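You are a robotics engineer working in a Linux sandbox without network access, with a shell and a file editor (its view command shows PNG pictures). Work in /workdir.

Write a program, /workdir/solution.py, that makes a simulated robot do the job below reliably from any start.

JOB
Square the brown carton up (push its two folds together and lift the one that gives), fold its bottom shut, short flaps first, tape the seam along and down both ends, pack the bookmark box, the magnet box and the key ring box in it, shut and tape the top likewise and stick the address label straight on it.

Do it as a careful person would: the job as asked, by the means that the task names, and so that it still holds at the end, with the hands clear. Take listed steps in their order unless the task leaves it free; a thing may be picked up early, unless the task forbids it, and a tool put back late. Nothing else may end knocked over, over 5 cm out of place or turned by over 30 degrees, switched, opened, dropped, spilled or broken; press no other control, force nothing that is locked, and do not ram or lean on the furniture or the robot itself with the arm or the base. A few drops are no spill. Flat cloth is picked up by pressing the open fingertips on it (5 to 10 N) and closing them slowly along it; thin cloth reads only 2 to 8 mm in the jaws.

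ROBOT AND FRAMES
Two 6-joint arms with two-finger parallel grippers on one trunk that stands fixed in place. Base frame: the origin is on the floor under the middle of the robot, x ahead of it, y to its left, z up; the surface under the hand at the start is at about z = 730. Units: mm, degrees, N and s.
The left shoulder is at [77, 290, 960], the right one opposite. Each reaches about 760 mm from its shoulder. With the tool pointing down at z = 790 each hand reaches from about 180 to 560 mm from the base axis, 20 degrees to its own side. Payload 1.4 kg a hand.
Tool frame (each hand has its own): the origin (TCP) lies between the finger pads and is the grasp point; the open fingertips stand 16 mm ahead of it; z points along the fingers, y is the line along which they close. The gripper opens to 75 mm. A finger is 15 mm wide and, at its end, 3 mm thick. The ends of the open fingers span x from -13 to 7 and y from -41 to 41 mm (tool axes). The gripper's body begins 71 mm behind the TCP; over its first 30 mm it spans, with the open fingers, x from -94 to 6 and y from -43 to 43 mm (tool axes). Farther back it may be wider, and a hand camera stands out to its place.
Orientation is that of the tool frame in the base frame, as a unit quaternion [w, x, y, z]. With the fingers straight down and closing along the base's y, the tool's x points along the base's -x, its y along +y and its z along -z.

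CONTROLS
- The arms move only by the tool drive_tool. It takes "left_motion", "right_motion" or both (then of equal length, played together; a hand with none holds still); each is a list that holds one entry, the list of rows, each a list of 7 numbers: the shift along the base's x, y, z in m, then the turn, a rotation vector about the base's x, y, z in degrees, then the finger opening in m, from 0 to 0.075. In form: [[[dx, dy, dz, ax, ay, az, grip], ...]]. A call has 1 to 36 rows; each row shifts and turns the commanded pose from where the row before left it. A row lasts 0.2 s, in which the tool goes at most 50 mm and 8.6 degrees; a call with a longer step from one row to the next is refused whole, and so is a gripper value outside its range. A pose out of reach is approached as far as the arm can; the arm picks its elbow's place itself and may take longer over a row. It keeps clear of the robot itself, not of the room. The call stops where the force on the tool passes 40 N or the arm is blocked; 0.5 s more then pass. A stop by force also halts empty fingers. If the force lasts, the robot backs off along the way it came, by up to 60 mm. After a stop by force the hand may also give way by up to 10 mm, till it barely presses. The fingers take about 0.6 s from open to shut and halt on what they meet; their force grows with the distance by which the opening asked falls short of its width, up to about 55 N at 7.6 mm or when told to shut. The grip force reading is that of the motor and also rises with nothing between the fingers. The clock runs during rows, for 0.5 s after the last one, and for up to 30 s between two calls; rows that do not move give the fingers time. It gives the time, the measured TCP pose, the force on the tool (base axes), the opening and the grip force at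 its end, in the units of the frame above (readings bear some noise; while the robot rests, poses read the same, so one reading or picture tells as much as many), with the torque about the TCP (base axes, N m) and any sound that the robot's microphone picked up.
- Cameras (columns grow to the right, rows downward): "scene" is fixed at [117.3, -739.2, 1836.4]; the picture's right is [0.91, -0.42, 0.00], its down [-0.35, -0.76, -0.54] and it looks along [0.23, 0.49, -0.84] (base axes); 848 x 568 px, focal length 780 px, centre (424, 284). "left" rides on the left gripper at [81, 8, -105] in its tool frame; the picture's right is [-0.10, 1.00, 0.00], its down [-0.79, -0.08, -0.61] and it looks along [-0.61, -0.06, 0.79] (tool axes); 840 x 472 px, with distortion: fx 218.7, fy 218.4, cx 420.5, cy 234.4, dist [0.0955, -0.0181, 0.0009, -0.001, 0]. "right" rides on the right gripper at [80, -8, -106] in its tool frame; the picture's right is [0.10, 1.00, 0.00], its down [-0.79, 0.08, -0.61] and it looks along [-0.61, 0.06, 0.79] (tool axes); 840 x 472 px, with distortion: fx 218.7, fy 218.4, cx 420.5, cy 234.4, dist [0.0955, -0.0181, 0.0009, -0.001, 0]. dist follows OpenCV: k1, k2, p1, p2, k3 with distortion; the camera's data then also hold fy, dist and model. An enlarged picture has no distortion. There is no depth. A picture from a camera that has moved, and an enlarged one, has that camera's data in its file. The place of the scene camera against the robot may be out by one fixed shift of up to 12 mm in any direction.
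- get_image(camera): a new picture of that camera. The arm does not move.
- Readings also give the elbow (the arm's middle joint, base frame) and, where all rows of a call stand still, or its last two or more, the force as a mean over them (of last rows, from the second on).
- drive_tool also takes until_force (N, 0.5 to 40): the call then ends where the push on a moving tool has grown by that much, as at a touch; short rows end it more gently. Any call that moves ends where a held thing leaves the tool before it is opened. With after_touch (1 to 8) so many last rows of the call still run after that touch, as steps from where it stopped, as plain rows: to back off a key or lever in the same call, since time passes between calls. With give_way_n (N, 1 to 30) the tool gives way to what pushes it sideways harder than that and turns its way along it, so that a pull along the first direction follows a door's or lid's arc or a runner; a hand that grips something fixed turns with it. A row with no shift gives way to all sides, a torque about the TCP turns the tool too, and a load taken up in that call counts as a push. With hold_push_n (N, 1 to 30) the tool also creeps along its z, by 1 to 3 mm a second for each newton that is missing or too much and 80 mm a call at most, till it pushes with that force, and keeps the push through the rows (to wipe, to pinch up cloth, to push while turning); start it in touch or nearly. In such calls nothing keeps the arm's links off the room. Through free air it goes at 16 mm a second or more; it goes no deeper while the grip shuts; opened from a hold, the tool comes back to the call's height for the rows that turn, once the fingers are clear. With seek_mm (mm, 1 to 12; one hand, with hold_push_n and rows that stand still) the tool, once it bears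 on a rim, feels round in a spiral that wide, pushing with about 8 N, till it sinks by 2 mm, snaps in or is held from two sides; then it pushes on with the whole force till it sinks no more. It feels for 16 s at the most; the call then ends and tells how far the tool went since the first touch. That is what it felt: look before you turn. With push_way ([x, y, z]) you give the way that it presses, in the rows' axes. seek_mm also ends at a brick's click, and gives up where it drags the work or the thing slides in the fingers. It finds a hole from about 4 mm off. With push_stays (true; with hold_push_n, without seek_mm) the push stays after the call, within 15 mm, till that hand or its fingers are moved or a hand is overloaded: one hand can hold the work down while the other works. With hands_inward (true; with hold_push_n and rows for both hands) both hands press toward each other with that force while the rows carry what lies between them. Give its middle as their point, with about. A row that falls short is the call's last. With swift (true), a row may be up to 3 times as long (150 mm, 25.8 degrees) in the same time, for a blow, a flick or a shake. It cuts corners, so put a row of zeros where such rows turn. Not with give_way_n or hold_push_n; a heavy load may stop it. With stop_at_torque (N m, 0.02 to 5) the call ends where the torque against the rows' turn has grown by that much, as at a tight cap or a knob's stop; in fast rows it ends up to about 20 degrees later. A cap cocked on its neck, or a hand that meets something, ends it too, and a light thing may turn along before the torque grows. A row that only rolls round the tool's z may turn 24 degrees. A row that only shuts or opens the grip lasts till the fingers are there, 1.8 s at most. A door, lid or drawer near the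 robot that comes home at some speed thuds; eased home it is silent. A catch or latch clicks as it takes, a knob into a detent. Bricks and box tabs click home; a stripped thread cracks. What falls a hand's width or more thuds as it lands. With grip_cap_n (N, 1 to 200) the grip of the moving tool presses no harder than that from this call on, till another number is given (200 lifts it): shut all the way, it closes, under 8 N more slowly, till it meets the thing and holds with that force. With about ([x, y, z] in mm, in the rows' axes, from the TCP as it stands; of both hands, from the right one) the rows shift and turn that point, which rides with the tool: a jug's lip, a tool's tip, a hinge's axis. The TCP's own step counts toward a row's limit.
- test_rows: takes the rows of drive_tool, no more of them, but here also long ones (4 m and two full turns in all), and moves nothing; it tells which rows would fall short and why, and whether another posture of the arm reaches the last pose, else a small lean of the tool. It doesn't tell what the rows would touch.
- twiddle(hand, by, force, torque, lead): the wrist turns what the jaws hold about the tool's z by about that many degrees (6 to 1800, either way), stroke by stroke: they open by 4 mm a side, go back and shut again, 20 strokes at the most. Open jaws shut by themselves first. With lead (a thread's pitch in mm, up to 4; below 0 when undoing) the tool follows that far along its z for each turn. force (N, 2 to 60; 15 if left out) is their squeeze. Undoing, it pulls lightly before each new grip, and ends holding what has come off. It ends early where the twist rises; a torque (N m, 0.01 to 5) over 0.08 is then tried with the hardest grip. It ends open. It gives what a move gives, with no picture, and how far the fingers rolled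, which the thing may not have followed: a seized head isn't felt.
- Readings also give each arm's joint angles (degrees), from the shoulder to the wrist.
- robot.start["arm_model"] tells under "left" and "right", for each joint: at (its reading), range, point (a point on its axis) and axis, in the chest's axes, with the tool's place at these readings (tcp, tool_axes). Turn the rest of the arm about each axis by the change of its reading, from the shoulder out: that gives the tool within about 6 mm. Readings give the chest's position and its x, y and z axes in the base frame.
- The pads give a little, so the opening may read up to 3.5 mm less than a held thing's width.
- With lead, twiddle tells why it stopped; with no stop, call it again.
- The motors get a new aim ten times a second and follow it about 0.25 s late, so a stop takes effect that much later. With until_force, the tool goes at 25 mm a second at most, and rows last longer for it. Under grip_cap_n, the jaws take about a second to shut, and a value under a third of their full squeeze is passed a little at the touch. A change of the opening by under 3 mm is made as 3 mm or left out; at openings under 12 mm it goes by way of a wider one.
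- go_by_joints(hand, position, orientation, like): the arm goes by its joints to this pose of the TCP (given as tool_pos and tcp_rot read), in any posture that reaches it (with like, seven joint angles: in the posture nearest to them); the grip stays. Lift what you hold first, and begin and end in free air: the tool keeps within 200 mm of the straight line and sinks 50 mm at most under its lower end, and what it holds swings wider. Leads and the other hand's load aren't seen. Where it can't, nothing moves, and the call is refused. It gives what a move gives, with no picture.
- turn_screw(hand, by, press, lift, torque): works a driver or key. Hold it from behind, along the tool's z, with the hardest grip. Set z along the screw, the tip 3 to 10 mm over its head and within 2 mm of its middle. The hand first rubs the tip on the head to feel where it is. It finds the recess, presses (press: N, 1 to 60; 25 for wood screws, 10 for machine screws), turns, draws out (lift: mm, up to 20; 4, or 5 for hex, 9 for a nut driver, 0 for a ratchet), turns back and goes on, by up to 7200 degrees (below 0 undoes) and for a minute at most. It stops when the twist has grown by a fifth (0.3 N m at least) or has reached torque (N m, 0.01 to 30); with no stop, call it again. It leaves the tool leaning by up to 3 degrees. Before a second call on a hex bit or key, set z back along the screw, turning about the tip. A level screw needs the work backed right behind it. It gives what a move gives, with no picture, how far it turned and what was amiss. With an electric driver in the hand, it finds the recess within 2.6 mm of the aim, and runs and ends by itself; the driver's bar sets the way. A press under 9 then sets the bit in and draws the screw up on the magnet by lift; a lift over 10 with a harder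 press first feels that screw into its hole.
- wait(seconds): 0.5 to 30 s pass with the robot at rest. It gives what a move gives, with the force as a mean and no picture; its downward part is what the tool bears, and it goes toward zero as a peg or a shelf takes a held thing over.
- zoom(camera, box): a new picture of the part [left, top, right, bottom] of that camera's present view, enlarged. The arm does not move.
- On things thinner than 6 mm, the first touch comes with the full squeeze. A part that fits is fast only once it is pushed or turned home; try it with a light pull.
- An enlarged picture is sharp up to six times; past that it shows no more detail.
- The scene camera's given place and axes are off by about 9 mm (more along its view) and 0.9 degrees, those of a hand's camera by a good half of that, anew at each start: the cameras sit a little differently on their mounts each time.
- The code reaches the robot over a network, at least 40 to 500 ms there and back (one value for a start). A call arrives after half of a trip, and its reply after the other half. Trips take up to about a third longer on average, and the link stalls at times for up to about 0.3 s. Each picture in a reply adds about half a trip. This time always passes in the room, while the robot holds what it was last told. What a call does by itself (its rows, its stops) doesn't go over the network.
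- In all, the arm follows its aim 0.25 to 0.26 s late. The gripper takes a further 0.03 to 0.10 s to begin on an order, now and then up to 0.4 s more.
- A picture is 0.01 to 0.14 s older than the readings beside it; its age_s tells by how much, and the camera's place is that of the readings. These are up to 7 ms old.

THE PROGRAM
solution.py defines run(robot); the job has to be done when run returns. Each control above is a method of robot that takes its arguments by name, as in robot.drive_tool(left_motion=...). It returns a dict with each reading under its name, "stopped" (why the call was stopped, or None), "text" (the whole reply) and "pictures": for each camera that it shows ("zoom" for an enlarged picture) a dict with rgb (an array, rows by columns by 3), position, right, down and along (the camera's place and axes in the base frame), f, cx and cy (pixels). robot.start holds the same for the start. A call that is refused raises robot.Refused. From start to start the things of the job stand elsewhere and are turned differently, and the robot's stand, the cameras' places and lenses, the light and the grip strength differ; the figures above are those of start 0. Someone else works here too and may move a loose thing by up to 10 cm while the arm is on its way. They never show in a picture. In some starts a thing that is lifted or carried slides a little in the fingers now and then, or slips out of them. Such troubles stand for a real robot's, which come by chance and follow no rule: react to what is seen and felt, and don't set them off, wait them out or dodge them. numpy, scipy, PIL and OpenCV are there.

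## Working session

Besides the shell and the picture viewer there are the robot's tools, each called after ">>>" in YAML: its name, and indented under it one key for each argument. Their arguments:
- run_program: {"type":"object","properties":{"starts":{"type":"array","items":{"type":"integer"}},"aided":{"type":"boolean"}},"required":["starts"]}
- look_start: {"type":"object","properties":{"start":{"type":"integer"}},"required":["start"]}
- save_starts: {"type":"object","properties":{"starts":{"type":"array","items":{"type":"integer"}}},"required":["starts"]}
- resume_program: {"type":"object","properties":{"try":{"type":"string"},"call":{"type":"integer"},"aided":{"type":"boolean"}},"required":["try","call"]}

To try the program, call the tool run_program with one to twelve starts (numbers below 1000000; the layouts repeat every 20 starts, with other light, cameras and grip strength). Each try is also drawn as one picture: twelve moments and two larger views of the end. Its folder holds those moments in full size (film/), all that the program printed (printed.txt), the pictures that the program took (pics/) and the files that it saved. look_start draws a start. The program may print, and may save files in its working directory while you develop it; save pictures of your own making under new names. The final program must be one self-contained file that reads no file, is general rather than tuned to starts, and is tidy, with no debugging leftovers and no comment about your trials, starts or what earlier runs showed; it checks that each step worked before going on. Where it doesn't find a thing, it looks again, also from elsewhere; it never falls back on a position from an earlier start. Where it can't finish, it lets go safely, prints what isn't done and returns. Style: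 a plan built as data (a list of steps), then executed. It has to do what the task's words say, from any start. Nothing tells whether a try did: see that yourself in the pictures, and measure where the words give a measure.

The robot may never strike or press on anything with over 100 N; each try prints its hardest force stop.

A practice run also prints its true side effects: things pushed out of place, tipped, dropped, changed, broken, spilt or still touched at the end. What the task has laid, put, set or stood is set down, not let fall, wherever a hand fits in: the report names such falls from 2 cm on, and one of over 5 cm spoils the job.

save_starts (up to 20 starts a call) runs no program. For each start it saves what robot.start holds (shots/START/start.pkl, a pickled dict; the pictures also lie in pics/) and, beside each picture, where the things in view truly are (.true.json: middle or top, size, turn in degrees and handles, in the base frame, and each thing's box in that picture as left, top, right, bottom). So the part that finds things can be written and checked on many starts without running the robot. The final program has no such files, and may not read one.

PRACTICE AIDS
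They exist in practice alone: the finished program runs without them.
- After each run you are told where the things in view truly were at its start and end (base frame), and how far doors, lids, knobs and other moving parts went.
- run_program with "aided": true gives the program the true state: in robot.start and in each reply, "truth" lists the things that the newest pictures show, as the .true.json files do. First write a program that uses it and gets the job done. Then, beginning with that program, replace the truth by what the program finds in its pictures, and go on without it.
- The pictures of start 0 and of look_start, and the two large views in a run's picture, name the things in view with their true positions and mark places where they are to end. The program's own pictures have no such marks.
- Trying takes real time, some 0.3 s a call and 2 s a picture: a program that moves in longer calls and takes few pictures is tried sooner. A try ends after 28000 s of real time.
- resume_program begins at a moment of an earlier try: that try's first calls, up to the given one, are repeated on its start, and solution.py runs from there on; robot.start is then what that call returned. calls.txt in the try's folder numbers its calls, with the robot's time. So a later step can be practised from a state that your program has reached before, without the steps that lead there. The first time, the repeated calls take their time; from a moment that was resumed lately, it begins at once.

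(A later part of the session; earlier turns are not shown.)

View /workdir/w/a.png

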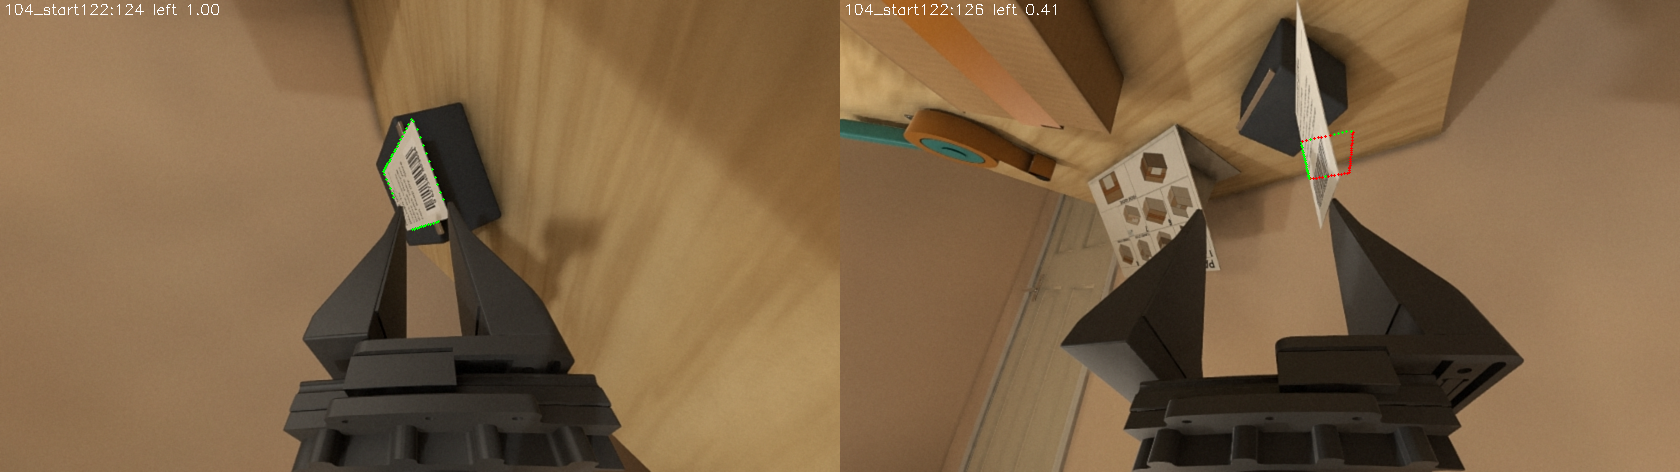

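```bash
cd /workdir/dev && python3 - <<'E'
from off import *
import builtins,re
for r in sorted(os.listdir('/workdir/runs')):
    if r[:3] in ('097','098','100','102','103','104') and glob.glob(f'/workdir/runs/{r}/state22*'):
        job=obj(r,'state22'); L=open(f'/workdir/runs/{r}/log.txt').read().split('== 21')[1].splitlines()
        k=[i for i,l in enumerate(L) if re.search(r'take_label:\d+/g',l)][0]
        see=[l for l in L[:k] if 'see label' in l][-1]
        f=lambda l: [np.array(eval(x)) for x in re.search(r'L(\[.*?\]) F(\[.*?\])',l).groups()]
        m=[l for l in L[:k] if re.search(r'take_label:\d+/m',l)][-1]
        (p0,f0),(p1,f1)=f(L[k-1]),f(L[k])
        yaw=float(re.search(r' y(-?\d+)',see).group(1)); err=np.array(eval(re.search(r'err(\[.*?\])',see).group(1)))@rz(yaw)
        builtins.print(r[9:],tuple(job.hold)[:3],'err',err.round().astype(int).tolist(),'Fm',f(m)[1].tolist(),'F',f0.tolist(),'->',f1.tolist(),'jump',((p1-p0)@rz(yaw)).round().astype(int).tolist(),L[k].split('>>')[-1][:40] if '>>' in L[k] else '')
E
grep -n "def grip" -A16 ../fin/b_rig.py
```

```text
20 (-24, 1, 22) err [-7, 8, 0] Fm [-2, 1, 1] F [-1, 0, 1] -> [-2, 1, 3] jump [2, -1, 4] 
22 (-36, -1, 30) err [-10, 0, 0] Fm [-5, 1, 3] F [-1, -2, 1] -> [-3, 1, 3] jump [8, -2, 11] 
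25 (12, 1, 30) err [-3, 3, 0] Fm [-1, 1, 1] F [-1, 0, 0] -> [0, -1, 4] jump [3, 0, 7] 
27 (-36, 1, 22) err [-6, -1, 0] Fm [-1, 0, 1] F [1, 0, -1] -> [-1, 1, 2] jump [2, -2, 7] 
30 (-36, -1, 22) err [-9, -1, 0] Fm [-2, 0, 2] F [1, 0, 0] -> [-2, 0, 4] jump [3, -1, 10] 
39 (-24, 1, 30) err [-5, 6, 0] Fm [-2, 0, 2] F [1, 0, -1] -> [-2, 0, 4] jump [4, -1, 12] 
23 (-24, -1, 22) err [-6, -2, 0] Fm [0, 1, 1] F [0, 0, -1] -> [-1, 0, 2] jump [3, -2, 8] 
24 (-36, -1, 30) err [-6, 1, 0] Fm [-4, 1, 1] F [1, 0, 0] -> [-2, 0, 3] jump [1, -2, 6] 
26 (-36, -1, 22) err [-5, -1, 0] Fm [0, 1, 1] F [0, 0, 0] -> [-2, 2, 4] jump [3, -2, 8] 
28 (24, -1, 22) err [-6, -9, 0] Fm [-1, 1, 1] F [1, 0, -2] -> [0, 0, 1] jump [3, 1, 9] 
29 (0, -1, 22) err [-8, -1, 0] Fm [-1, 0, 1] F [-1, 0, -1] -> [-2, 0, 0] jump [-3, -1, -3] 
32 (24, -1, 30) err [-11, -4, 0] Fm [-2, 0, 0] F [0, -1, 1] -> [-2, 1, 4] jump [3, -2, 8] 
34 (-36, -1, 30) err [-5, 2, 0] Fm [-1, 0, 1] F [-1, 1, 1] -> [-2, 2, 3] jump [4, -3, 7] 
41 (0, -1, 30) err [-1, 1, 0] Fm [-1, 1, 1] F [0, 0, 0] -> [-1, 0, 2] jump [3, 0, 8] 
47 (-36, 1, 22) err [-6, 1, 0] Fm [-1, 0, 1] F [-1, 0, 1] -> [0, 0, 3] jump [2, -1, 6] 
49 (-36, -1, 30) err [-5, 1, 0] Fm [-1, 0, 1] F [2, -1, -1] -> [-1, 1, 2] jump [4, -2, 9] 
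53 (-24, 1, 22) err [-2, -1, 0] Fm [-1, 0, 1] F [0, 1, 1] -> [-1, 1, 2] jump [2, -1, 6] 
56 (-36, -1, 30) err [-3, 0, 0] Fm [-5, 1, 1] F [-1, 0, 1] -> [-2, 1, 1] jump [3, -2, 6] 
57 (-36, 1, 30) err [17, 6, 0] Fm [-4, 1, 1] F [-2, -1, 0] -> [-8, -1, 0] jump [-2, 0, -3] 
58 (-36, 1, 30) err [-2, 4, 0] Fm [-2, 1, 1] F [0, 0, 0] -> [-1, 1, 4] jump [4, 1, 9] 
80 (-24, 1, 22) err [-5, 5, 0] Fm [-2, 0, 1] F [2, 0, 0] -> [0, 1, 2] jump [3, 1, 9] 
82 (-36, -1, 30) err [0, -4, 0] Fm [-7, 0, 1] F [-9, -2, 0] -> [1, 0, 0] jump [22, 4, 19] 
83 (-36, 1, 22) err [-3, -2, 0] Fm [-1, 0, 1] F [0, 0, 1] -> [0, 0, 2] jump [2, 0, 7] 
88 (12, -1, 22) err [-4, -8, 0] Fm [-1, -1, 0] F [0, 0, 0] -> [-2, 0, 2] jump [3, 0, 8] 
95 (-36, -1, 30) err [-7, -2, 0] Fm [-1, 1, 2] F [0, 1, 0] -> [-3, 1, 3] jump [5, -1, 11] 
103 (-24, -1, 22) err [3, -3, 0] Fm [-1, 1, 1] F [-1, 0, 0] -> [-3, 2, 1] jump [-1, -2, -1] 
109 (-36, -1, 30) err [-4, 2, 0] Fm [0, 1, 1] F [-1, 0, -1] -> [-1, 1, 4] jump [4, -2, 8] 
118 (-36, -1, 22) err [-6, 2, 0] Fm [-1, 0, 1] F [0, 0, -1] -> [-1, 0, 2] jump [2, -3, 9] 
84 (-36, -1, 22) err [-6, 4, 0] Fm [-1, 1, 0] F [0, 0, -1] -> [0, -1, 2] jump [3, -1, 8] 
85 (12, 1, 30) err [-4, 3, 0] Fm [0, -1, 0] F [0, 0, 0] -> [-1, -2, 5] jump [3, 0, 9] 
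86 (-12, 1, 22) err [-5, 2, 0] Fm [-1, 0, 1] F [0, 0, -2] -> [-2, 1, 2] jump [2, -2, 7] 
88 (24, -1, 22) err [-2, -5, 0] Fm [-2, 0, 1] F [0, 0, 0] -> [0, -1, 1] jump [3, 0, 7] 
120 (0, 1, 22) err [-11, 6, 0] Fm [0, 1, 1] F [0, 1, 1] -> [-2, 1, 2] jump [2, 1, 6] 
122 (-36, 1, 30) err [-5, -5, 0] Fm [-4, 0, 1] F [-2, -3, 0] -> [0, 0, 1] jump [1, -7, 15]  stopped in row 1 (left hand): the force
127 (-36, -1, 22) err [-10, -2, 0] Fm [-2, 1, 0] F [-2, 0, 1] -> [-2, 2, 4] jump [3, 0, 8] 
130 (-36, 1, 22) err [-4, 1, 0] Fm [0, 0, 1] F [1, 0, -1] -> [-1, 0, 0] jump [4, -1, 11] 
131 (-36, 1, 22) err [-5, 1, 0] Fm [-2, 1, 0] F [-1, 0, 2] -> [-1, 1, 1] jump [2, 0, 8] 
132 (0, -1, 22) err [-11, 1, 0] Fm [-2, 1, 1] F [0, -1, -1] -> [0, 2, 2] jump [4, 0, 9] 
133 (-36, 1, 22) err [-2, -3, 0] Fm [-1, 0, 1] F [0, -1, 0] -> [0, 0, 0] jump [2, -2, 5] 
134 (-36, -1, 30) err [-6, 0, 0] Fm [-1, 1, 2] F [1, 0, 1] -> [0, 2, 3] jump [3, -2, 7] 
43:    def gripping(self, grip):
44-        return replace(self, grip=grip)
45-
46-    def pushing(self, force):
47-        return replace(self, push=np.asarray(force, float))
48-
49-    def toward(self, other, share):
50-        def mix(a, b):
51-            return a + (b - a) * share
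52-        rotation = spin(turn_of(other.rotation @ self.rotation.T) * share) @ self.rotation
53-        return Aim(mix(self.tcp, other.tcp), rotation, other.grip, mix(self.push, other.push), mix(self.at, other.at))
54-
55-
56-def tip_at(point, rotation, grip=0.0, at=TIP):
57-    return Aim(point - rotation @ at, rotation, grip, at=at)
58-
59-
--
284:    def grip(self, hands, opening, force=200):
285-        """Opens or shuts the fingers where they are."""
286-        step = {hand: self[hand].aim.gripping(opening) for hand in hands}
287-        self.move(step, loose=True, grip_cap_n=force)
288-
289-    def settle(self, *hands):
290-        """Makes up for friction in the joints, until the hands are at their aims."""
291-        for _ in range(2):
292-            off = [hand for hand in hands if rows_between(self[hand].here(), self[hand].aim, 1.2, 0.7) > 1]
293-            if not off:
294-                return
295-            for hand in off:
296-                self[hand].correct(0.85)
297-            self.move({hand: self[hand].aim for hand in off})
298-
299-    def feel_down(self, hand, depth, force=4):
300-        """Lowers the hand to a touch and gives the aim there."""
```

```bash
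cd /workdir/dev && grep -n "def sideways" -B8 -A5 ../fin/a_geometry.py; cat > /tmp/lh.py <<'E'
import sys; sys.path.insert(0,'/workdir/dev')
from off import *
import builtins
def lp(feeder, hold, depth):
    rotation = rz(feeder.yaw) @ ry(hold.dip) @ sideways(hold.skew, 0, hold.side)
    point = feeder.at(20 - LABEL_HALF[0], 0, 0) + (depth - 20) * rz(feeder.yaw + hold.skew)[:, 0]
    return tip_at(point, rotation, 26.0, LABEL_PINCH)
def ll(carton, hold, along, up):
    rotation = rz(carton.yaw - 90) @ ry(hold.slope) @ sideways(hold.skew, 0, hold.side)
    return tip_at(carton.at(LABEL_ACROSS - hold.aside, along, 52.7 + up), rotation, 0.0, LABEL_PINCH)
old=mod.label_pinch,mod.label_lay; seen=set()
for r in sorted(os.listdir('/workdir/runs'))[::-1]:
    if r[:3] in ('097','098','100','102','103','104') and glob.glob(f'/workdir/runs/{r}/state22*') and int(r[9:])%20 not in seen and r!='104_start122':
        seen.add(int(r[9:])%20); job=upgrade(obj(r,'state22')); o=[]
        for h in HANDS: job.rig[h].aim=PARK[h]
        for mod.label_pinch,mod.label_lay in (old,(lp,ll)):
            h,m=mod.label_hold(job); o.append(f'{tuple(h)[:4]} {m:.0f}')
        builtins.print(int(r[9:])%20,*o,sep='  |  ')
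E
python3 /tmp/lh.py
```

```text
107-    return np.column_stack([x, np.cross(z, x), z])
108-
109-
110-def leaning(toward, tilt=0.0, roll=0.0):
111-    """Fingers down, their tips leaning toward a heading; at roll 0 the camera trails."""
112-    return rz(toward) @ ry(180 - tilt) @ rz(roll)
113-
114-
115:def sideways(toward, dip, camera_side):
116-    """Fingers along a heading and dipping, one above the other; +1 has the camera on their left."""
117-    return leaning(toward, 90 - dip, 90 * camera_side)
118-
119-
120-def at_height(point, z):
14  |  (-36, -1, 30, 27) 11  |  (-36, 1, 30, 27) 6
13  |  (-36, 1, 22, 27) 11  |  (-12, 1, 30, 27) 16
12  |  (-12, -1, 22, 27) 11  |  (12, -1, 22, 27) 12
11  |  (-24, 1, 30, 27) 11  |  (-24, 1, 30, 27) 12
10  |  (-36, 1, 22, 27) 12  |  (-12, 1, 22, 27) 16
7  |  (-12, -1, 22, 27) 11  |  (-12, 1, 22, 27) 16
0  |  (-12, -1, 22, 27) 11  |  (12, -1, 22, 27) 16
8  |  (24, -1, 22, 27) 14  |  (12, -1, 22, 27) 16
6  |  (-12, 1, 22, 27) 12  |  (-12, 1, 22, 27) 17
5  |  (24, 1, 30, 27) 11  |  (0, 1, 30, 27) 6
4  |  (-36, -1, 22, 27) 11  |  (-36, 1, 22, 27) 6
18  |  (-36, 1, 30, 27) 12  |  (-36, 1, 22, 27) 6
9  |  (-36, -1, 30, 27) 10  |  (-36, 1, 30, 27) 6
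3  |  (-24, -1, 22, 27) 11  |  (-24, 1, 22, 27) 12
15  |  (-36, -1, 30, 27) 11  |  (-36, 1, 30, 27) 6
2  |  (-36, -1, 30, 27) 11  |  (-36, 1, 30, 27) 6
17  |  (-36, -1, 22, 27) 11  |  (-36, 1, 22, 27) 2
16  |  (-36, -1, 30, 27) 11  |  (-36, 1, 30, 27) 6
1  |  (-24, 1, 30, 27) 11  |  (12, -1, 30, 27) 16
19  |  (-24, -1, 22, 27) 8  |  (0, 1, 22, 27) 8
```

```bash
cd /workdir/dev && sed -i 's/in (old,(lp,ll))/in (old,(lp,old[1]))/' /tmp/lh.py && python3 /tmp/lh.py; grep -n "def ease" -A28 ../fin/b_rig.py; grep -n "def balls" -B22 -A16 ../fin/b_rig.py
```

```text
14  |  (-36, -1, 30, 27) 11  |  (-24, -1, 30, 27) 11
13  |  (-36, 1, 22, 27) 11  |  (-36, 1, 22, 27) 11
12  |  (-12, -1, 22, 27) 11  |  (-12, -1, 22, 27) 11
11  |  (-24, 1, 30, 27) 11  |  (-24, 1, 30, 27) 11
10  |  (-36, 1, 22, 27) 12  |  (-36, 1, 30, 27) 12
7  |  (-12, -1, 22, 27) 11  |  (-12, -1, 22, 27) 11
0  |  (-12, -1, 22, 27) 11  |  (-36, 1, 22, 27) 12
8  |  (24, -1, 22, 27) 14  |  (24, -1, 22, 27) 14
6  |  (-12, 1, 22, 27) 12  |  (-12, 1, 22, 27) 12
5  |  (24, 1, 30, 27) 11  |  (12, 1, 30, 27) 9
4  |  (-36, -1, 22, 27) 11  |  (-36, 1, 30, 27) 15
18  |  (-36, 1, 30, 27) 12  |  (-36, 1, 22, 27) 12
9  |  (-36, -1, 30, 27) 10  |  (-36, -1, 30, 27) 11
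3  |  (-24, -1, 22, 27) 11  |  (-24, -1, 22, 27) 11
15  |  (-36, -1, 30, 27) 11  |  (-12, -1, 30, 27) 11
2  |  (-36, -1, 30, 27) 11  |  (-36, 1, 30, 27) 9
17  |  (-36, -1, 22, 27) 11  |  (-36, -1, 15, 20) 1
16  |  (-36, -1, 30, 27) 11  |  (-36, -1, 22, 27) 10
1  |  (-24, 1, 30, 27) 11  |  (-24, 1, 30, 27) 11
19  |  (-24, -1, 22, 27) 8  |  (-24, -1, 22, 27) 8
311:    def ease(self, moments, without=(), floor=-math.inf):
312-        """The least margin over some moments, in mm to anything; a degree to a joint's limit counts as 3.
313-
314-        A moment is a dict of aims by hand. Under "at" it may have a thing that the fingertips work on:
315-        to that and to the table, the fingers may come the nearer the nearer their tips are. Under
316-        "cargo" it may have what the hands hold, by hand.
317-        """
318-        least, solved = math.inf, []
319-        for moment in moments:
320-            joints = {}
321-            for hand in moment.keys() & HANDS:
322-                joints[hand], margin = self[hand].solve(moment[hand])
323-                least = min(least, 3 * margin if margin > 0 else margin - 200)
324-                if least <= floor or joints[hand] is None:
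325-                    return least
326-            solved.append((moment, joints))
327-        solids, table = self.solids("table", *without), self.things["table"].blocks()
328-        for moment, joints in solved:
329-            worked, bulks = stacked(table + (moment["at"].blocks() if "at" in moment else [])), []
330-            for hand, q in joints.items():
331-                aim, cargo = moment[hand], moment.get("cargo", {}).get(hand)
332-                own = balls(hand, self[hand].model.links(q), aim.grip, cargo)
333-                depth = np.linalg.norm(((own[:, :3] - aim.tcp) @ aim.rotation - TIP)[:, ::2], axis=1)
334-                depth[TOOL_BALLS:len(own) - ARM_BALLS] = 0
335-                close = (gaps(own[:, :3], worked).min(0) - own[:, 3]) * np.maximum(1, 90 / np.maximum(depth, 1))
336-                give = self[hand].give(q, aim) if any(aim.push) else 0.0
337-                least = min(least, close[depth > 26].min(), self[hand].room(q, aim.grip, own, solids, give))
338-                bulks.append(balls(hand, self[hand].model.links(q + give), aim.grip, cargo) if any(aim.push) else own)
339-            for a, b in itertools.permutations(bulks, 2):
38-        return self.moved(height * UP)
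39-
40-    def back(self, length):
41-        return self.moved(-length * self.rotation[:, 2])
42-
43-    def gripping(self, grip):
44-        return replace(self, grip=grip)
45-
46-    def pushing(self, force):
47-        return replace(self, push=np.asarray(force, float))
48-
49-    def toward(self, other, share):
50-        def mix(a, b):
51-            return a + (b - a) * share
52-        rotation = spin(turn_of(other.rotation @ self.rotation.T) * share) @ self.rotation
53-        return Aim(mix(self.tcp, other.tcp), rotation, other.grip, mix(self.push, other.push), mix(self.at, other.at))
54-
55-
56-def tip_at(point, rotation, grip=0.0, at=TIP):
57-    return Aim(point - rotation @ at, rotation, grip, at=at)
58-
59-
60:def balls(hand, links, grip, cargo=None):
61-    """The bulk of an arm, as rows of x, y, z and radius."""
62-    finger = FINGER + (0, grip / 2, 0, 0)
63-    tool = [finger, finger * (1, -1, 1, 1), GRIPPER, [[84, 8 * SIDE[hand], -110, 22]]]
64-    tool = np.vstack(tool if cargo is None else tool + [cargo.bulk])
65-    tool[:, :3] = tool[:, :3] @ links.rotation.T + links.tcp
66-    _, shoulder, elbow, forearm_end, wrist, _ = links.points
67-    along, motor = links.frames[2][:, 0], links.frames[3][:, 2]
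68-    arm = [(*wrist, 35), (*(wrist + 60 * motor), 40), (*((wrist + forearm_end) / 2 + 20 * motor), 32), (*elbow, 58)]
69-    arm += [(*(forearm_end - d * along), 38 if d in (0, 240) else 34) for d in range(0, 241, 40)]
70-    arm += [(*(shoulder + (elbow - shoulder) * share), 42) for share in (0, 0.2, 0.4, 0.6, 0.8)]
71-    return np.vstack([tool, arm])
72-
73-
74-def apart(a, b):
75-    return (cdist(a[:, :3], b[:, :3]) - a[:, 3:] - b[:, 3]).min()
76-
```

```bash
cd /workdir/dev && python3 - <<'E'
from ed import sub
sub('m','''LABEL_FREE = 94  # of its length stands out of the fingers
LABEL_DROOP = 12  # by so many degrees it hangs down from them
''','''LABEL_DROOP = 12  # by so many degrees it hangs down from the fingers
''')
sub('m','''def label_pinch(feeder, hold, depth):
    """The left fingers above and below the label's free end, so deep over it."""
    rotation = sideways(feeder.yaw + hold.skew, hold.dip, hold.side)
    point = feeder.at(20 - LABEL_HALF[0], 0, 0) + (depth - 20) * rz(feeder.yaw + hold.skew)[:, 0]
    return tip_at(point, rotation, 26.0, LABEL_PINCH)
''','''def free_length(hold):
    """How much of the label stands out of the fingers, whose foremost corner has to keep off the feeder."""
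    return 95 + 9 * abs(cos_sin(hold.skew)[1])


def label_pinch(feeder, hold, back=0):
    """The left fingers above and below the label's free end, so that they bend it but do not twist it."""
    rotation = feeder.rotation @ ry(hold.dip) @ sideways(hold.skew, 0, hold.side)
    point = feeder.at(LABEL_HALF[0] - free_length(hold), 0, 0) - back * rz(feeder.yaw + hold.skew)[:, 0]
    return tip_at(point, rotation, 26.0, LABEL_PINCH)
''')
sub('m','label_pinch(feeder, hold, 20).gripping(0.0)','label_pinch(feeder, hold).gripping(0.0)')
sub('m','''    swing = [cos_sin(share * (hold.slope + 5)) for share in (1, 1, 0.7)]
    spots = [(LABEL_FREE * c - LABEL_HALF[0], LABEL_FREE * s + up) for (c, s), up in zip(swing, (45, 15, 0))]
    return [label_lay(carton, hold, *spot) for spot in (*spots, (LABEL_FREE - LABEL_HALF[0], 8))]''','''    free, swing = free_length(hold), [cos_sin(share * (hold.slope + 5)) for share in (1, 1, 0.7)]
    spots = [(free * c - LABEL_HALF[0], free * s + up) for (c, s), up in zip(swing, (45, 15, 0))]
    return [label_lay(carton, hold, *spot) for spot in (*spots, (free - LABEL_HALF[0], 8))]''')
sub('m','''taking = [label_pinch(feeder, hold, -35), label_pinch(feeder, hold, 20), *peeling''','''taking = [label_pinch(feeder, hold, 55), label_pinch(feeder, hold), *peeling''')
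sub('m','''def take_label(job):''','''def reach_label(job):''')
sub('m','''label_pinch(job.things[FEEDER], hold, -35).up(25)})''','''label_pinch(job.things[FEEDER], hold, 55).up(25)})''')
sub('m','''    rig.move({LEFT: label_pinch(feeder, hold, -25)})
    rig.settle(LEFT)
    rig.move({LEFT: label_pinch(feeder, hold, 20)}, speed=10)
    rig.settle(LEFT)
    rig.grip([LEFT], 0.0)
    job.things[LABEL] = Label(feeder.centre, feeder.rotation)
    job.take(LEFT, LABEL, label_pinch(feeder, hold._replace(dip=-LABEL_DROOP), 20), 0)
    rig.move(*({LEFT: aim} for aim in peeling(feeder, hold)), speed=8)
''','''    rig.move({LEFT: label_pinch(feeder, hold, 45)})
    rig.settle(LEFT)
    rig.move({LEFT: label_pinch(feeder, hold)}, speed=10)
    rig.settle(LEFT)
    job.things[LABEL] = Label(feeder.centre, feeder.rotation)
    job.take(LEFT, LABEL, label_pinch(feeder, hold._replace(dip=-LABEL_DROOP)), 0)


def peel_label(job):
    job.rig.grip([LEFT], 0.0)
    job.rig.move(*({LEFT: aim} for aim in peeling(job.things[FEEDER], job.hold)), speed=8)
''')
sub('m','''            take_label(job)
''','''            reach_label(job)
        if norm(job.rig[LEFT].here().point - label_pinch(job.things[FEEDER], job.hold).point) < 60:
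            peel_label(job)
''')
E
./bld; A=1 timeout 500 ./D 1 24 | tr '\n' ';'; echo; W=200 ./T 104_start130 7 | head -50; W=200 ./T 104_start127 14 | head -14;  W=200 ./T 104_start134 14 | grep -v "^#"; W=200 ./T 104_start131 7 | grep -v "^#"
```

```text
0 ok 467c 102p 16s [21l feeder -33 peel_label];1 ok 473c 106p 43s [21l feeder -33 peel_label];2 ok 477c 106p 17s [21l feeder -25 peel_label];3 ok 478c 104p 31s [21l feeder -33 peel_label];4 ok 470c 100p 18s [21l feeder -25 peel_label];5 ok 466c 102p 36s [21l feeder -25 peel_label];6 ok 481c 104p 30s [21l feeder -25 peel_label];7 ok 457c 98p 17s [21l feeder -33 peel_label];8 ok 466c 102p 15s [21l feeder -33 peel_label];9 ok 486c 108p 38s [21l feeder -25 peel_label];10 ok 457c 98p 16s [7r lim -0 press_near] [21l feeder -33 peel_label];11 ok 467c 102p 21s [21l feeder -32 peel_label];12 ok 466c 102p 17s [21l feeder -33 peel_label];13 ok 470c 100p 17s [21l feeder -33 peel_label];14 ok 479c 104p 16s [21l feeder -25 peel_label];15 ok 451c 100p 31s [21l feeder -25 peel_label];16 ok 489c 108p 20s [1l feeder 2 lift_off] [21l feeder -32 peel_label];17 ok 489c 108p 17s [21l feeder -25 peel_label];18 ok 496c 112p 42s [21l feeder -25 peel_label];19 ok 444c 96p 16s [21l feeder -33 peel_label];
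== 7 fold the bottom's long flaps
  see carton p50 m0.76/1248 [370,-78,861] y-5 err[-10,-6,0]~8 sh88 fl[1,68,4,67] 
#227 pinch_long/m L[463,37,976] F[-1,0,0] g50 
#230 pinch_long/m L[457,-13,965] F[-1,0,0] g50 
#231 pinch_long/g L[457,-13,963] F[0,0,1] g3 c[372,-68,862] w88 b:70,74,0,1
#232 draw_by_far_flap/m L[416,9,966] F[1,1,2] g3 c[410,-92,864] w88 b:70,74,0,1
#233 cover_shorts/t R[373,-137,1027] F[-2,-1,-1] g75 
#234 cover_shorts/t R[379,-133,1029] F[-1,0,-1] g75 
  see carton p52 m0.61/2240 [417,-93,861] y48 err[5,1,-3]~5 sh90 fl[1,65,4,78] REJECTED
#237 cover_shorts/m R[386,-127,965] F[0,-1,1] g75 
  see carton p53 m0.70/1360 [409,-96,861] y48 err[-2,-2,-3]~4 sh88 fl[1,66,4,60] 
#239 cover_shorts/m R[392,-123,944] F[-2,0,0] g75 
#242 cover_shorts/m R[388,-126,906] F[2,-2,3] g75 c[410,-92,864] w88 b:81,96,0,1
#243 cover_shorts/m L[393,-20,972] F[-5,10,13] g8 d[-1,9,-17] c[400,-104,866] w87 b:72,96,0,17
#244 cover_shorts/m L[418,8,973] F[-2,0,0] g3 c[405,-90,866] w88 b:73,95,0,1
#245 cover_shorts/m R[385,-126,961] F[0,0,-1] g75 c[404,-90,866] w88 b:70,74,0,1
  see carton p54 m0.56/1264 [405,-91,861] y44 err[1,-2,-6]~6 sh88 fl[1,68,4,71] REJECTED
#247 cover_shorts/m R[382,-120,943] F[-1,-1,1] g75 c[404,-90,866] w88 b:71,74,0,1
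#249 cover_shorts/m R[385,-120,905] F[0,0,3] g75 c[404,-90,866] w88 b:99,97,0,1
#250 cover_shorts/m L[393,-18,961] F[-1,0,1] g3 c[406,-94,864] w88 b:98,96,0,36
#251 bend_far/m L[383,-24,935] F[0,1,1] g3 R[492,-128,944] F[3,0,1] g0 c[413,-88,862] w88 b:87,89,0,66
#252 bend_far/m R[496,-125,934] F[2,1,6] g0 c[413,-87,862] w88 b:88,89,0,68
#253 bend_far/g L[383,-23,934] F[0,1,0] g21 c[412,-88,861] w88 b:88,89,0,69
#254 bend_far/m L[343,6,943] F[1,-1,-1] g42 c[412,-89,861] w88 b:88,89,0,69
#255 press_far/m R[491,-130,909] F[2,0,15] g0 d[-10,-13,-14] c[411,-90,861] w88 b:90,90,0,90
  see carton p55 m0.90/1232 [415,-92,861] y53 err[3,-2,0]~1 sh88 fl[89,88,4,92] 
#258 pinch_long/m L[271,-77,984] F[0,0,1] g50 c[412,-90,861] w88 b:90,90,0,90
#261 pinch_long/m L[304,-105,960] F[-1,1,-1] g50 
#262 pinch_long/g L[304,-106,962] F[-1,0,3] g3 c[412,-90,861] w88 b:90,90,3,90
#263 bend_near/m L[320,-90,951] F[1,0,0] g3 c[412,-92,861] w88 b:90,90,39,90
#264 leave_long/g L[321,-89,951] F[0,0,0] g34 c[412,-92,861] w88 b:90,90,31,90
#265 leave_long/m L[296,-46,973] F[0,-1,0] g34 
  see carton p56 m0.88/1216 [415,-97,861] y54 err[3,-5,0]~2 sh88 fl[89,88,32,92] 
#268 press_near/m L[334,-84,992] F[-1,0,0] g40 
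#271 press_near/m L[358,-52,915] F[-2,0,10] g40 d[-9,14,-13] c[412,-91,861] w88 b:90,90,90,90
#272 press_near/m L[358,-50,914] F[-2,-1,11] g40 d[-15,22,-17] c[413,-90,861] w88 b:90,90,90,90
#273 press_near/m L[357,-49,914] F[0,-1,9] g39 d[-19,28,-21] 
#274 press_near/m R[490,-130,976] F[-1,0,-1] g0 c[414,-90,861] w88 b:90,90,90,90 t:0,0,-1,1 >> right hand out of reach, approached as far as the arm can: row 7 (row 7: joint 4 at its end (1 is at the 
PRINT Trying to fold the bottom's long flaps: right hand out of reach, approached as far as the arm can: row 7 (row 7: joint 4 at its end (1 is at the shoulder).
#275 free_hands:3466 
#276 back_off/m L[311,6,985] F[0,0,0] g40 c[358,-76,861] w88 b:89,89,52,53
#277 back_off/m R[488,-131,974] F[2,0,0] g25 
  see carton p57 m0.88/1120 [357,-74,861] y31 err[-1,1,0]~1 sh88 fl[53,81,53,89] 
  see carton p58 m0.84/1376 [357,-76,861] y30 err[-2,-1,0]~1 sh88 fl[52,83,45,89] 
#287 pinch_long/m L[321,46,952] F[-1,1,0] g50 
#288 pinch_long/m L[356,5,945] F[-1,0,1] g50 c[360,-80,861] w88 b:88,88,52,53
#289 pinch_long/g L[356,4,946] F[0,-1,0] g3 c[361,-80,862] w88 b:88,88,51,52
#290 draw_by_far_flap/m L[387,-25,945] F[-1,1,1] g3 c[414,-106,862] w89 b:88,88,51,53
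#291 leave_long/g L[387,-25,945] F[0,0,0] g30 c[414,-107,861] w89 b:88,88,51,53
#292 leave_long/m L[343,6,956] F[1,0,0] g30 
== 14 pack the magnet box
  see magnet p78 m1.00/492 [292,305,746] y0 err[-3,-1,0] -0.7 
#434 pick_box/m L[286,302,776] F[0,0,1] g75 
#437 pick_box/m L[285,305,735] F[-1,0,2] g75 
#438 pick_box/g L[286,305,735] F[0,0,0] g54 
#439 lift_off/m L[287,305,790] F[0,-1,-2] g54 
#440 move_box/t L[357,151,792] F[-1,1,-1] g54 
#441 move_box/t L[346,1,790] F[-2,1,-1] g54 
#442 set_down/m L[344,-2,750] F[0,0,-1] g54 
#443 set_down/m L[345,-2,742] F[0,0,-1] g54 
#444 set_down/m L[344,-2,736] F[0,1,0] g54 
#445 set_down/g L[344,-1,735] F[0,0,0] g73 
#446 set_down/m L[346,-2,811] F[0,0,0] g73 
#447 move_box/g L[346,-2,811] F[0,0,0] g73 
== 14 pack the magnet box
  see magnet p91 m0.29/624 [500,157,746] y31 err[73,58,0] 2.2 REJECTED
  see magnet p92 m0.31/612 [497,157,746] y34 err[70,58,0] 5.0 REJECTED
  see magnet p92 m0.98/564 [426,99,746] y29 err[-1,0,0] -0.3 
PRINT About to pack the magnet box: the magnet box has moved.
  see magnet p93 m0.98/516 [423,101,746] y29 err[-4,2,0] -0.2 
  see carton p94 m0.89/1152 [384,-206,783] y17 err[-7,0,1]~5 sh95 fl[-4,2,4,-2] 
PRINT About to pack the magnet box: the carton has moved.
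  see carton p95 m0.90/2144 [389,-209,783] y16 err[-3,-1,1]~1 sh92 fl[-1,0,4,-2] 
  see magnet p96 m0.98/504 [427,101,746] y28 err[-1,1,0] -0.6 
  see carton p97 m0.91/1232 [386,-209,783] y15 err[-6,-1,1]~1 sh92 fl[-2,0,4,-2] 
  load magnet p98 shift[-1.8, 0.9, -0.4] turn[-0.0, -0.3, 0.7] err[-1, 0, -1] -0.4
  see magnet p99 m0.90/624 [438,-242,752] y-75 err[-1,-1,-1] -0.0 
== 14 done call 535 cpu 5
== 7 fold the bottom's long flaps
  see carton p61 m0.72/1344 [402,-69,861] y8 err[5,5,0]~5 sh88 fl[-6,68,2,68] 
PRINT About to fold the bottom's long flaps: the carton has moved.
  see carton p62 m0.79/1216 [395,-78,861] y10 err[-3,-3,0]~1 sh88 fl[-4,68,4,68] 
  see carton p64 m0.60/2160 [412,-99,861] y46 err[-5,-5,-1]~1 sh87 fl[-4,67,4,69] 
  see carton p65 m0.74/1184 [412,-97,861] y46 err[-5,-3,-1]~1 sh87 fl[-4,74,4,68] 
  see carton p66 m0.78/1312 [424,-104,861] y48 err[8,-8,0]~3 sh87 fl[91,87,4,100] 
  see carton p67 m0.79/1264 [422,-100,861] y48 err[4,-6,0]~2 sh87 fl[91,87,31,100] 
  see carton p69 m0.66/3472 [422,-98,861] y47 err[4,-7,0]~2 sh85 fl[91,87,90,100] 
== 7 done call 284 cpu 5
```

```bash
cd /workdir/dev && grep -n "take_label" *.py | grep -v "^e[0-9]" | cut -c1-200; W=200 ./T 104_start127 14 | sed -n 15,40p; sed -n '/def send/,/def grip/p' ../fin/b_rig.py
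```

```text
dry3.py:41:            if name in('table',CARTON) or (name==GUN and {'pick_gun','set_down'}&set(names)) or (name==FEEDER and 'take_label' in names) or (name in BOXES and ({'pick_box','set_down','lower
  see magnet p79 m1.00/480 [350,0,746] y20 err[-4,-2,0] -0.2 
  see magnet p80 m0.98/504 [351,1,746] y20 err[-3,-1,0] -0.3 
#452 pick_box/m R[330,-8,786] F[0,0,0] g75 
#454 pick_box/m R[331,-7,744] F[1,0,1] g75 
#455 pick_box/g R[331,-7,743] F[0,0,0] g0 
#456 pick_box/g R[331,-7,743] F[0,0,0] g73 
#457 pick_box/m R[331,-7,802] F[-1,0,-1] g73 
PRINT Trying to pack the magnet box: the magnet box is not between the fingers.
#458 free_hands:3466 
#459 back_off/m R[320,-11,899] F[0,0,-1] g73 
  see magnet p81 m0.83/624 [437,34,746] y21 err[-2,-3,0] 0.3 REJECTED
  see magnet p82 m0.91/1236 [438,34,746] y21 err[-1,-3,0] -0.4 
  see carton p83 m0.99/2064 [384,-195,783] y15 err[-4,-4,1]~0 sh92 fl[-1,0,1,-1] 
  see magnet p84 m1.00/504 [438,33,746] y21 err[-1,-4,0] -0.3 
#471 pick_box/m R[416,24,783] F[0,0,0] g73 
#474 pick_box/m R[418,26,744] F[-1,-2,0] g73 
#476 pick_box/g R[418,24,741] F[-1,-1,0] g54 
#477 lift_off/m R[417,25,792] F[0,0,-2] g54 
  see carton p85 m0.97/1136 [385,-193,783] y15 err[-3,-2,1]~1 sh92 fl[-1,0,0,-2] 
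  load magnet p86 shift[-1.2, 0.6, -0.2] turn[-0.0, -0.0, 0.3] err[-1, -4, -1] -0.2
#482 lower_into_carton/m R[409,-210,954] F[-1,0,-1] g54 
#484 lower_into_carton/m R[429,-205,795] F[-1,1,0] g54 
#487 lower_into_carton/m R[428,-203,760] F[1,-2,0] g54 
#488 lower_into_carton/g R[429,-203,760] F[-1,-1,0] g64 
#489 lower_into_carton/m R[411,-209,943] F[0,0,-1] g64 
  see magnet p87 m0.94/624 [436,-223,754] y-74 err[-3,-4,1] -0.4 
    def send(self, tracks, **options):
        """Plays equally long lists of aims. Gives the reason for a stop, if any."""
        poses = {hand: [self[hand].sent] + [self[hand].command(aim) for aim in track] for hand, track in tracks.items()}
        count = len(next(iter(tracks.values())))
        plan = []
        for i in range(count):
            ends = {hand: (Aim(*poses[hand][i], 0), Aim(*poses[hand][i + 1], tracks[hand][i].grip)) for hand in tracks}
            parts = max(rows_between(a, b, 49, 8.5) for a, b in ends.values())
            plan += [(i, {hand: a.toward(b, (k + 1) / parts) for hand, (a, b) in ends.items()}) for k in range(parts)]
        for first in range(0, len(plan), 36):
            batch = plan[first:first + 36]
            lines = {hand: [Aim(*self[hand].sent, 0)] + [row[hand] for _, row in batch] for hand in tracks}
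            motions = {f"{hand}_motion": [[row_of(a, b) for a, b in zip(line, line[1:])]]
                       for hand, line in lines.items()}
            reply = self.robot.drive_tool(**motions, **options)
            self.take_reading(reply)
            stop = reply["stopped"] or next((line for line in reply["text"].splitlines() if "out of reach" in line), None)
            shorts = np.array(re.findall(r"\(row (\d+):.*?short by ([0-9.]+) mm and ([0-9.]+) degrees", reply["text"]), float)
            slight = not reply["stopped"] and len(shorts) and (shorts[:, 1:] <= SLIGHT).all()
            played = int(shorts[0, 0]) if slight else len(batch)
            reached = batch[played - 1][0]
            for hand, line in lines.items():
                self.book(self[hand], line[:played + 1], tracks[hand][reached], stop if not slight or f"{hand} hand" in stop else None)
                self[hand].aim = tracks[hand][reached] if slight else self[hand].aim
            if slight:
                return self.send({hand: track[reached + 1:] for hand, track in tracks.items()}, **options) if reached + 1 < count else None
            if stop:
                for hand in set(HANDS) - set(tracks):
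                    self[hand].sent = self[hand].read_pose()
                return stop
        return None

    def brace(self, hand):
        """A stop slackens the idle hand too: this takes its push or its load up again."""
        if any(self[hand].aim.push) or self[hand].cargo is not None:
            self.send({hand: [self[hand].aim]})

    @staticmethod
    def book(arm, line, aim, stop):
        """Notes where a call has left the commanded pose."""
        if not stop:
            arm.sent, arm.aim = (line[-1].tcp, line[-1].rotation), aim
            return
        arm.sent = arm.read_pose()
        if "on the row's line" in stop:
            spots = [a.toward(b, share) for a, b in zip(line, line[1:]) for share in np.linspace(0, 1, 11)]
            nearest = min(spots, key=lambda spot: norm(spot.tcp - arm.sent[0]))
            arm.sent = nearest.tcp, nearest.rotation
        short = re.match(rf"{arm.hand} hand out of reach.*\(row (\d+):.* short by ([0-9.]+) mm", stop)
        if short and norm(arm.sent[0] - line[int(short[1])].tcp) > float(short[2]) + 6:  # it leans on something
            last, before = line[int(short[1])], line[int(short[1]) - 1]
            reached = last.toward(before, min(1, float(short[2]) / max(norm(last.tcp - before.tcp), 1)))
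            arm.sent = reached.tcp, reached.rotation
        arm.aim = aim
        arm.aim = arm.here()

    def move(self, *steps, speed=25, turn=7, touch=None, loose=False, **options):
        """Goes straight through the steps, each a dict of aims by hand; speed and turn are per row.

        With touch (N) it ends at a touch and tells whether there was one. With loose, it goes on
        when something that lay between the fingers leaves them.
        """
        latest = {hand: self[hand].aim for step in steps for hand in step}
        tracks = {hand: [] for hand in latest}
        for step in steps:
            goal = {**latest, **step}
            count = max(rows_between(latest[hand], goal[hand], speed, turn) for hand in goal)
            for hand in goal:
                tracks[hand] += [latest[hand].toward(goal[hand], (i + 1) / count) for i in range(count)]
            latest = goal
        if touch:
            options["until_force"] = touch
        stop, idle = self.send(tracks, **options), set(HANDS) - set(tracks)
        while stop and loose and "left the tool" in stop:
            for hand in idle:
                self.brace(hand)
            done = int(np.argmin(sum(cdist([self[hand].aim.tcp], [aim.tcp for aim in track])[0]
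                                     for hand, track in tracks.items())))
            done = min(done + 1, len(next(iter(tracks.values()))) - 1)
            tracks = {hand: track[done:] for hand, track in tracks.items()}
            stop = self.send(tracks, **options)
        if stop and not (touch and "as much as was asked" in stop):
            raise Trouble(stop.split(";")[0])
        for hand in idle if stop else ():
            self.brace(hand)
        return bool(stop)

    def grip(self, hands, opening, force=200):
```

```bash
cd /workdir/dev && sed -i "s/(name==FEEDER and 'take_label' in names)/(name==FEEDER and {'reach_label','peel_label'}\&set(names))/" dry3.py && python3 - <<'E'
from ed import sub
sub('i','''    rig.move({RIGHT: rig[RIGHT].aim.up(3)}, {RIGHT: rig[RIGHT].aim.up(70)}, speed=12)''',
'''    lifted = best(map(rig[RIGHT].aim.up, (70, 55, 40, 25)), lambda aim, floor: rig[RIGHT].freedom(aim), 0)[0]
    rig.move({RIGHT: rig[RIGHT].aim.up(3)}, {RIGHT: lifted}, speed=12)''')
sub('d','most = 4 if name','most = 2 if name')
sub('d','amount, -10, most)','amount, -6, most)')
E
grep -n "def freedom" -A8 ../fin/b_rig.py; ./bld; (timeout 300 python3 dry4.py 310 311 312 313 & timeout 300 python3 dry4.py 314 315 316 317; wait)
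```

```text
141:    def freedom(self, aim):
142-        """Above zero where neither the joints' limits nor the robot's own body keep the hand from an aim."""
143-        q, margin = self.solve(aim)
144-        return margin if q is None else min(margin, self.room(q, aim.grip, self.bulk(q, aim.grip), OWN_BODY) - 4)
145-
146-    def torques(self, q, aim):
147-        """What the joints have to bear for the load and the push."""
148-        links = self.model.links(q)
149-        torque = joint_torques(links, aim.point, aim.push)
314 clean
310 clean
311 clean
315 clean
312 clean
313 clean
316 clean
317 clean
```

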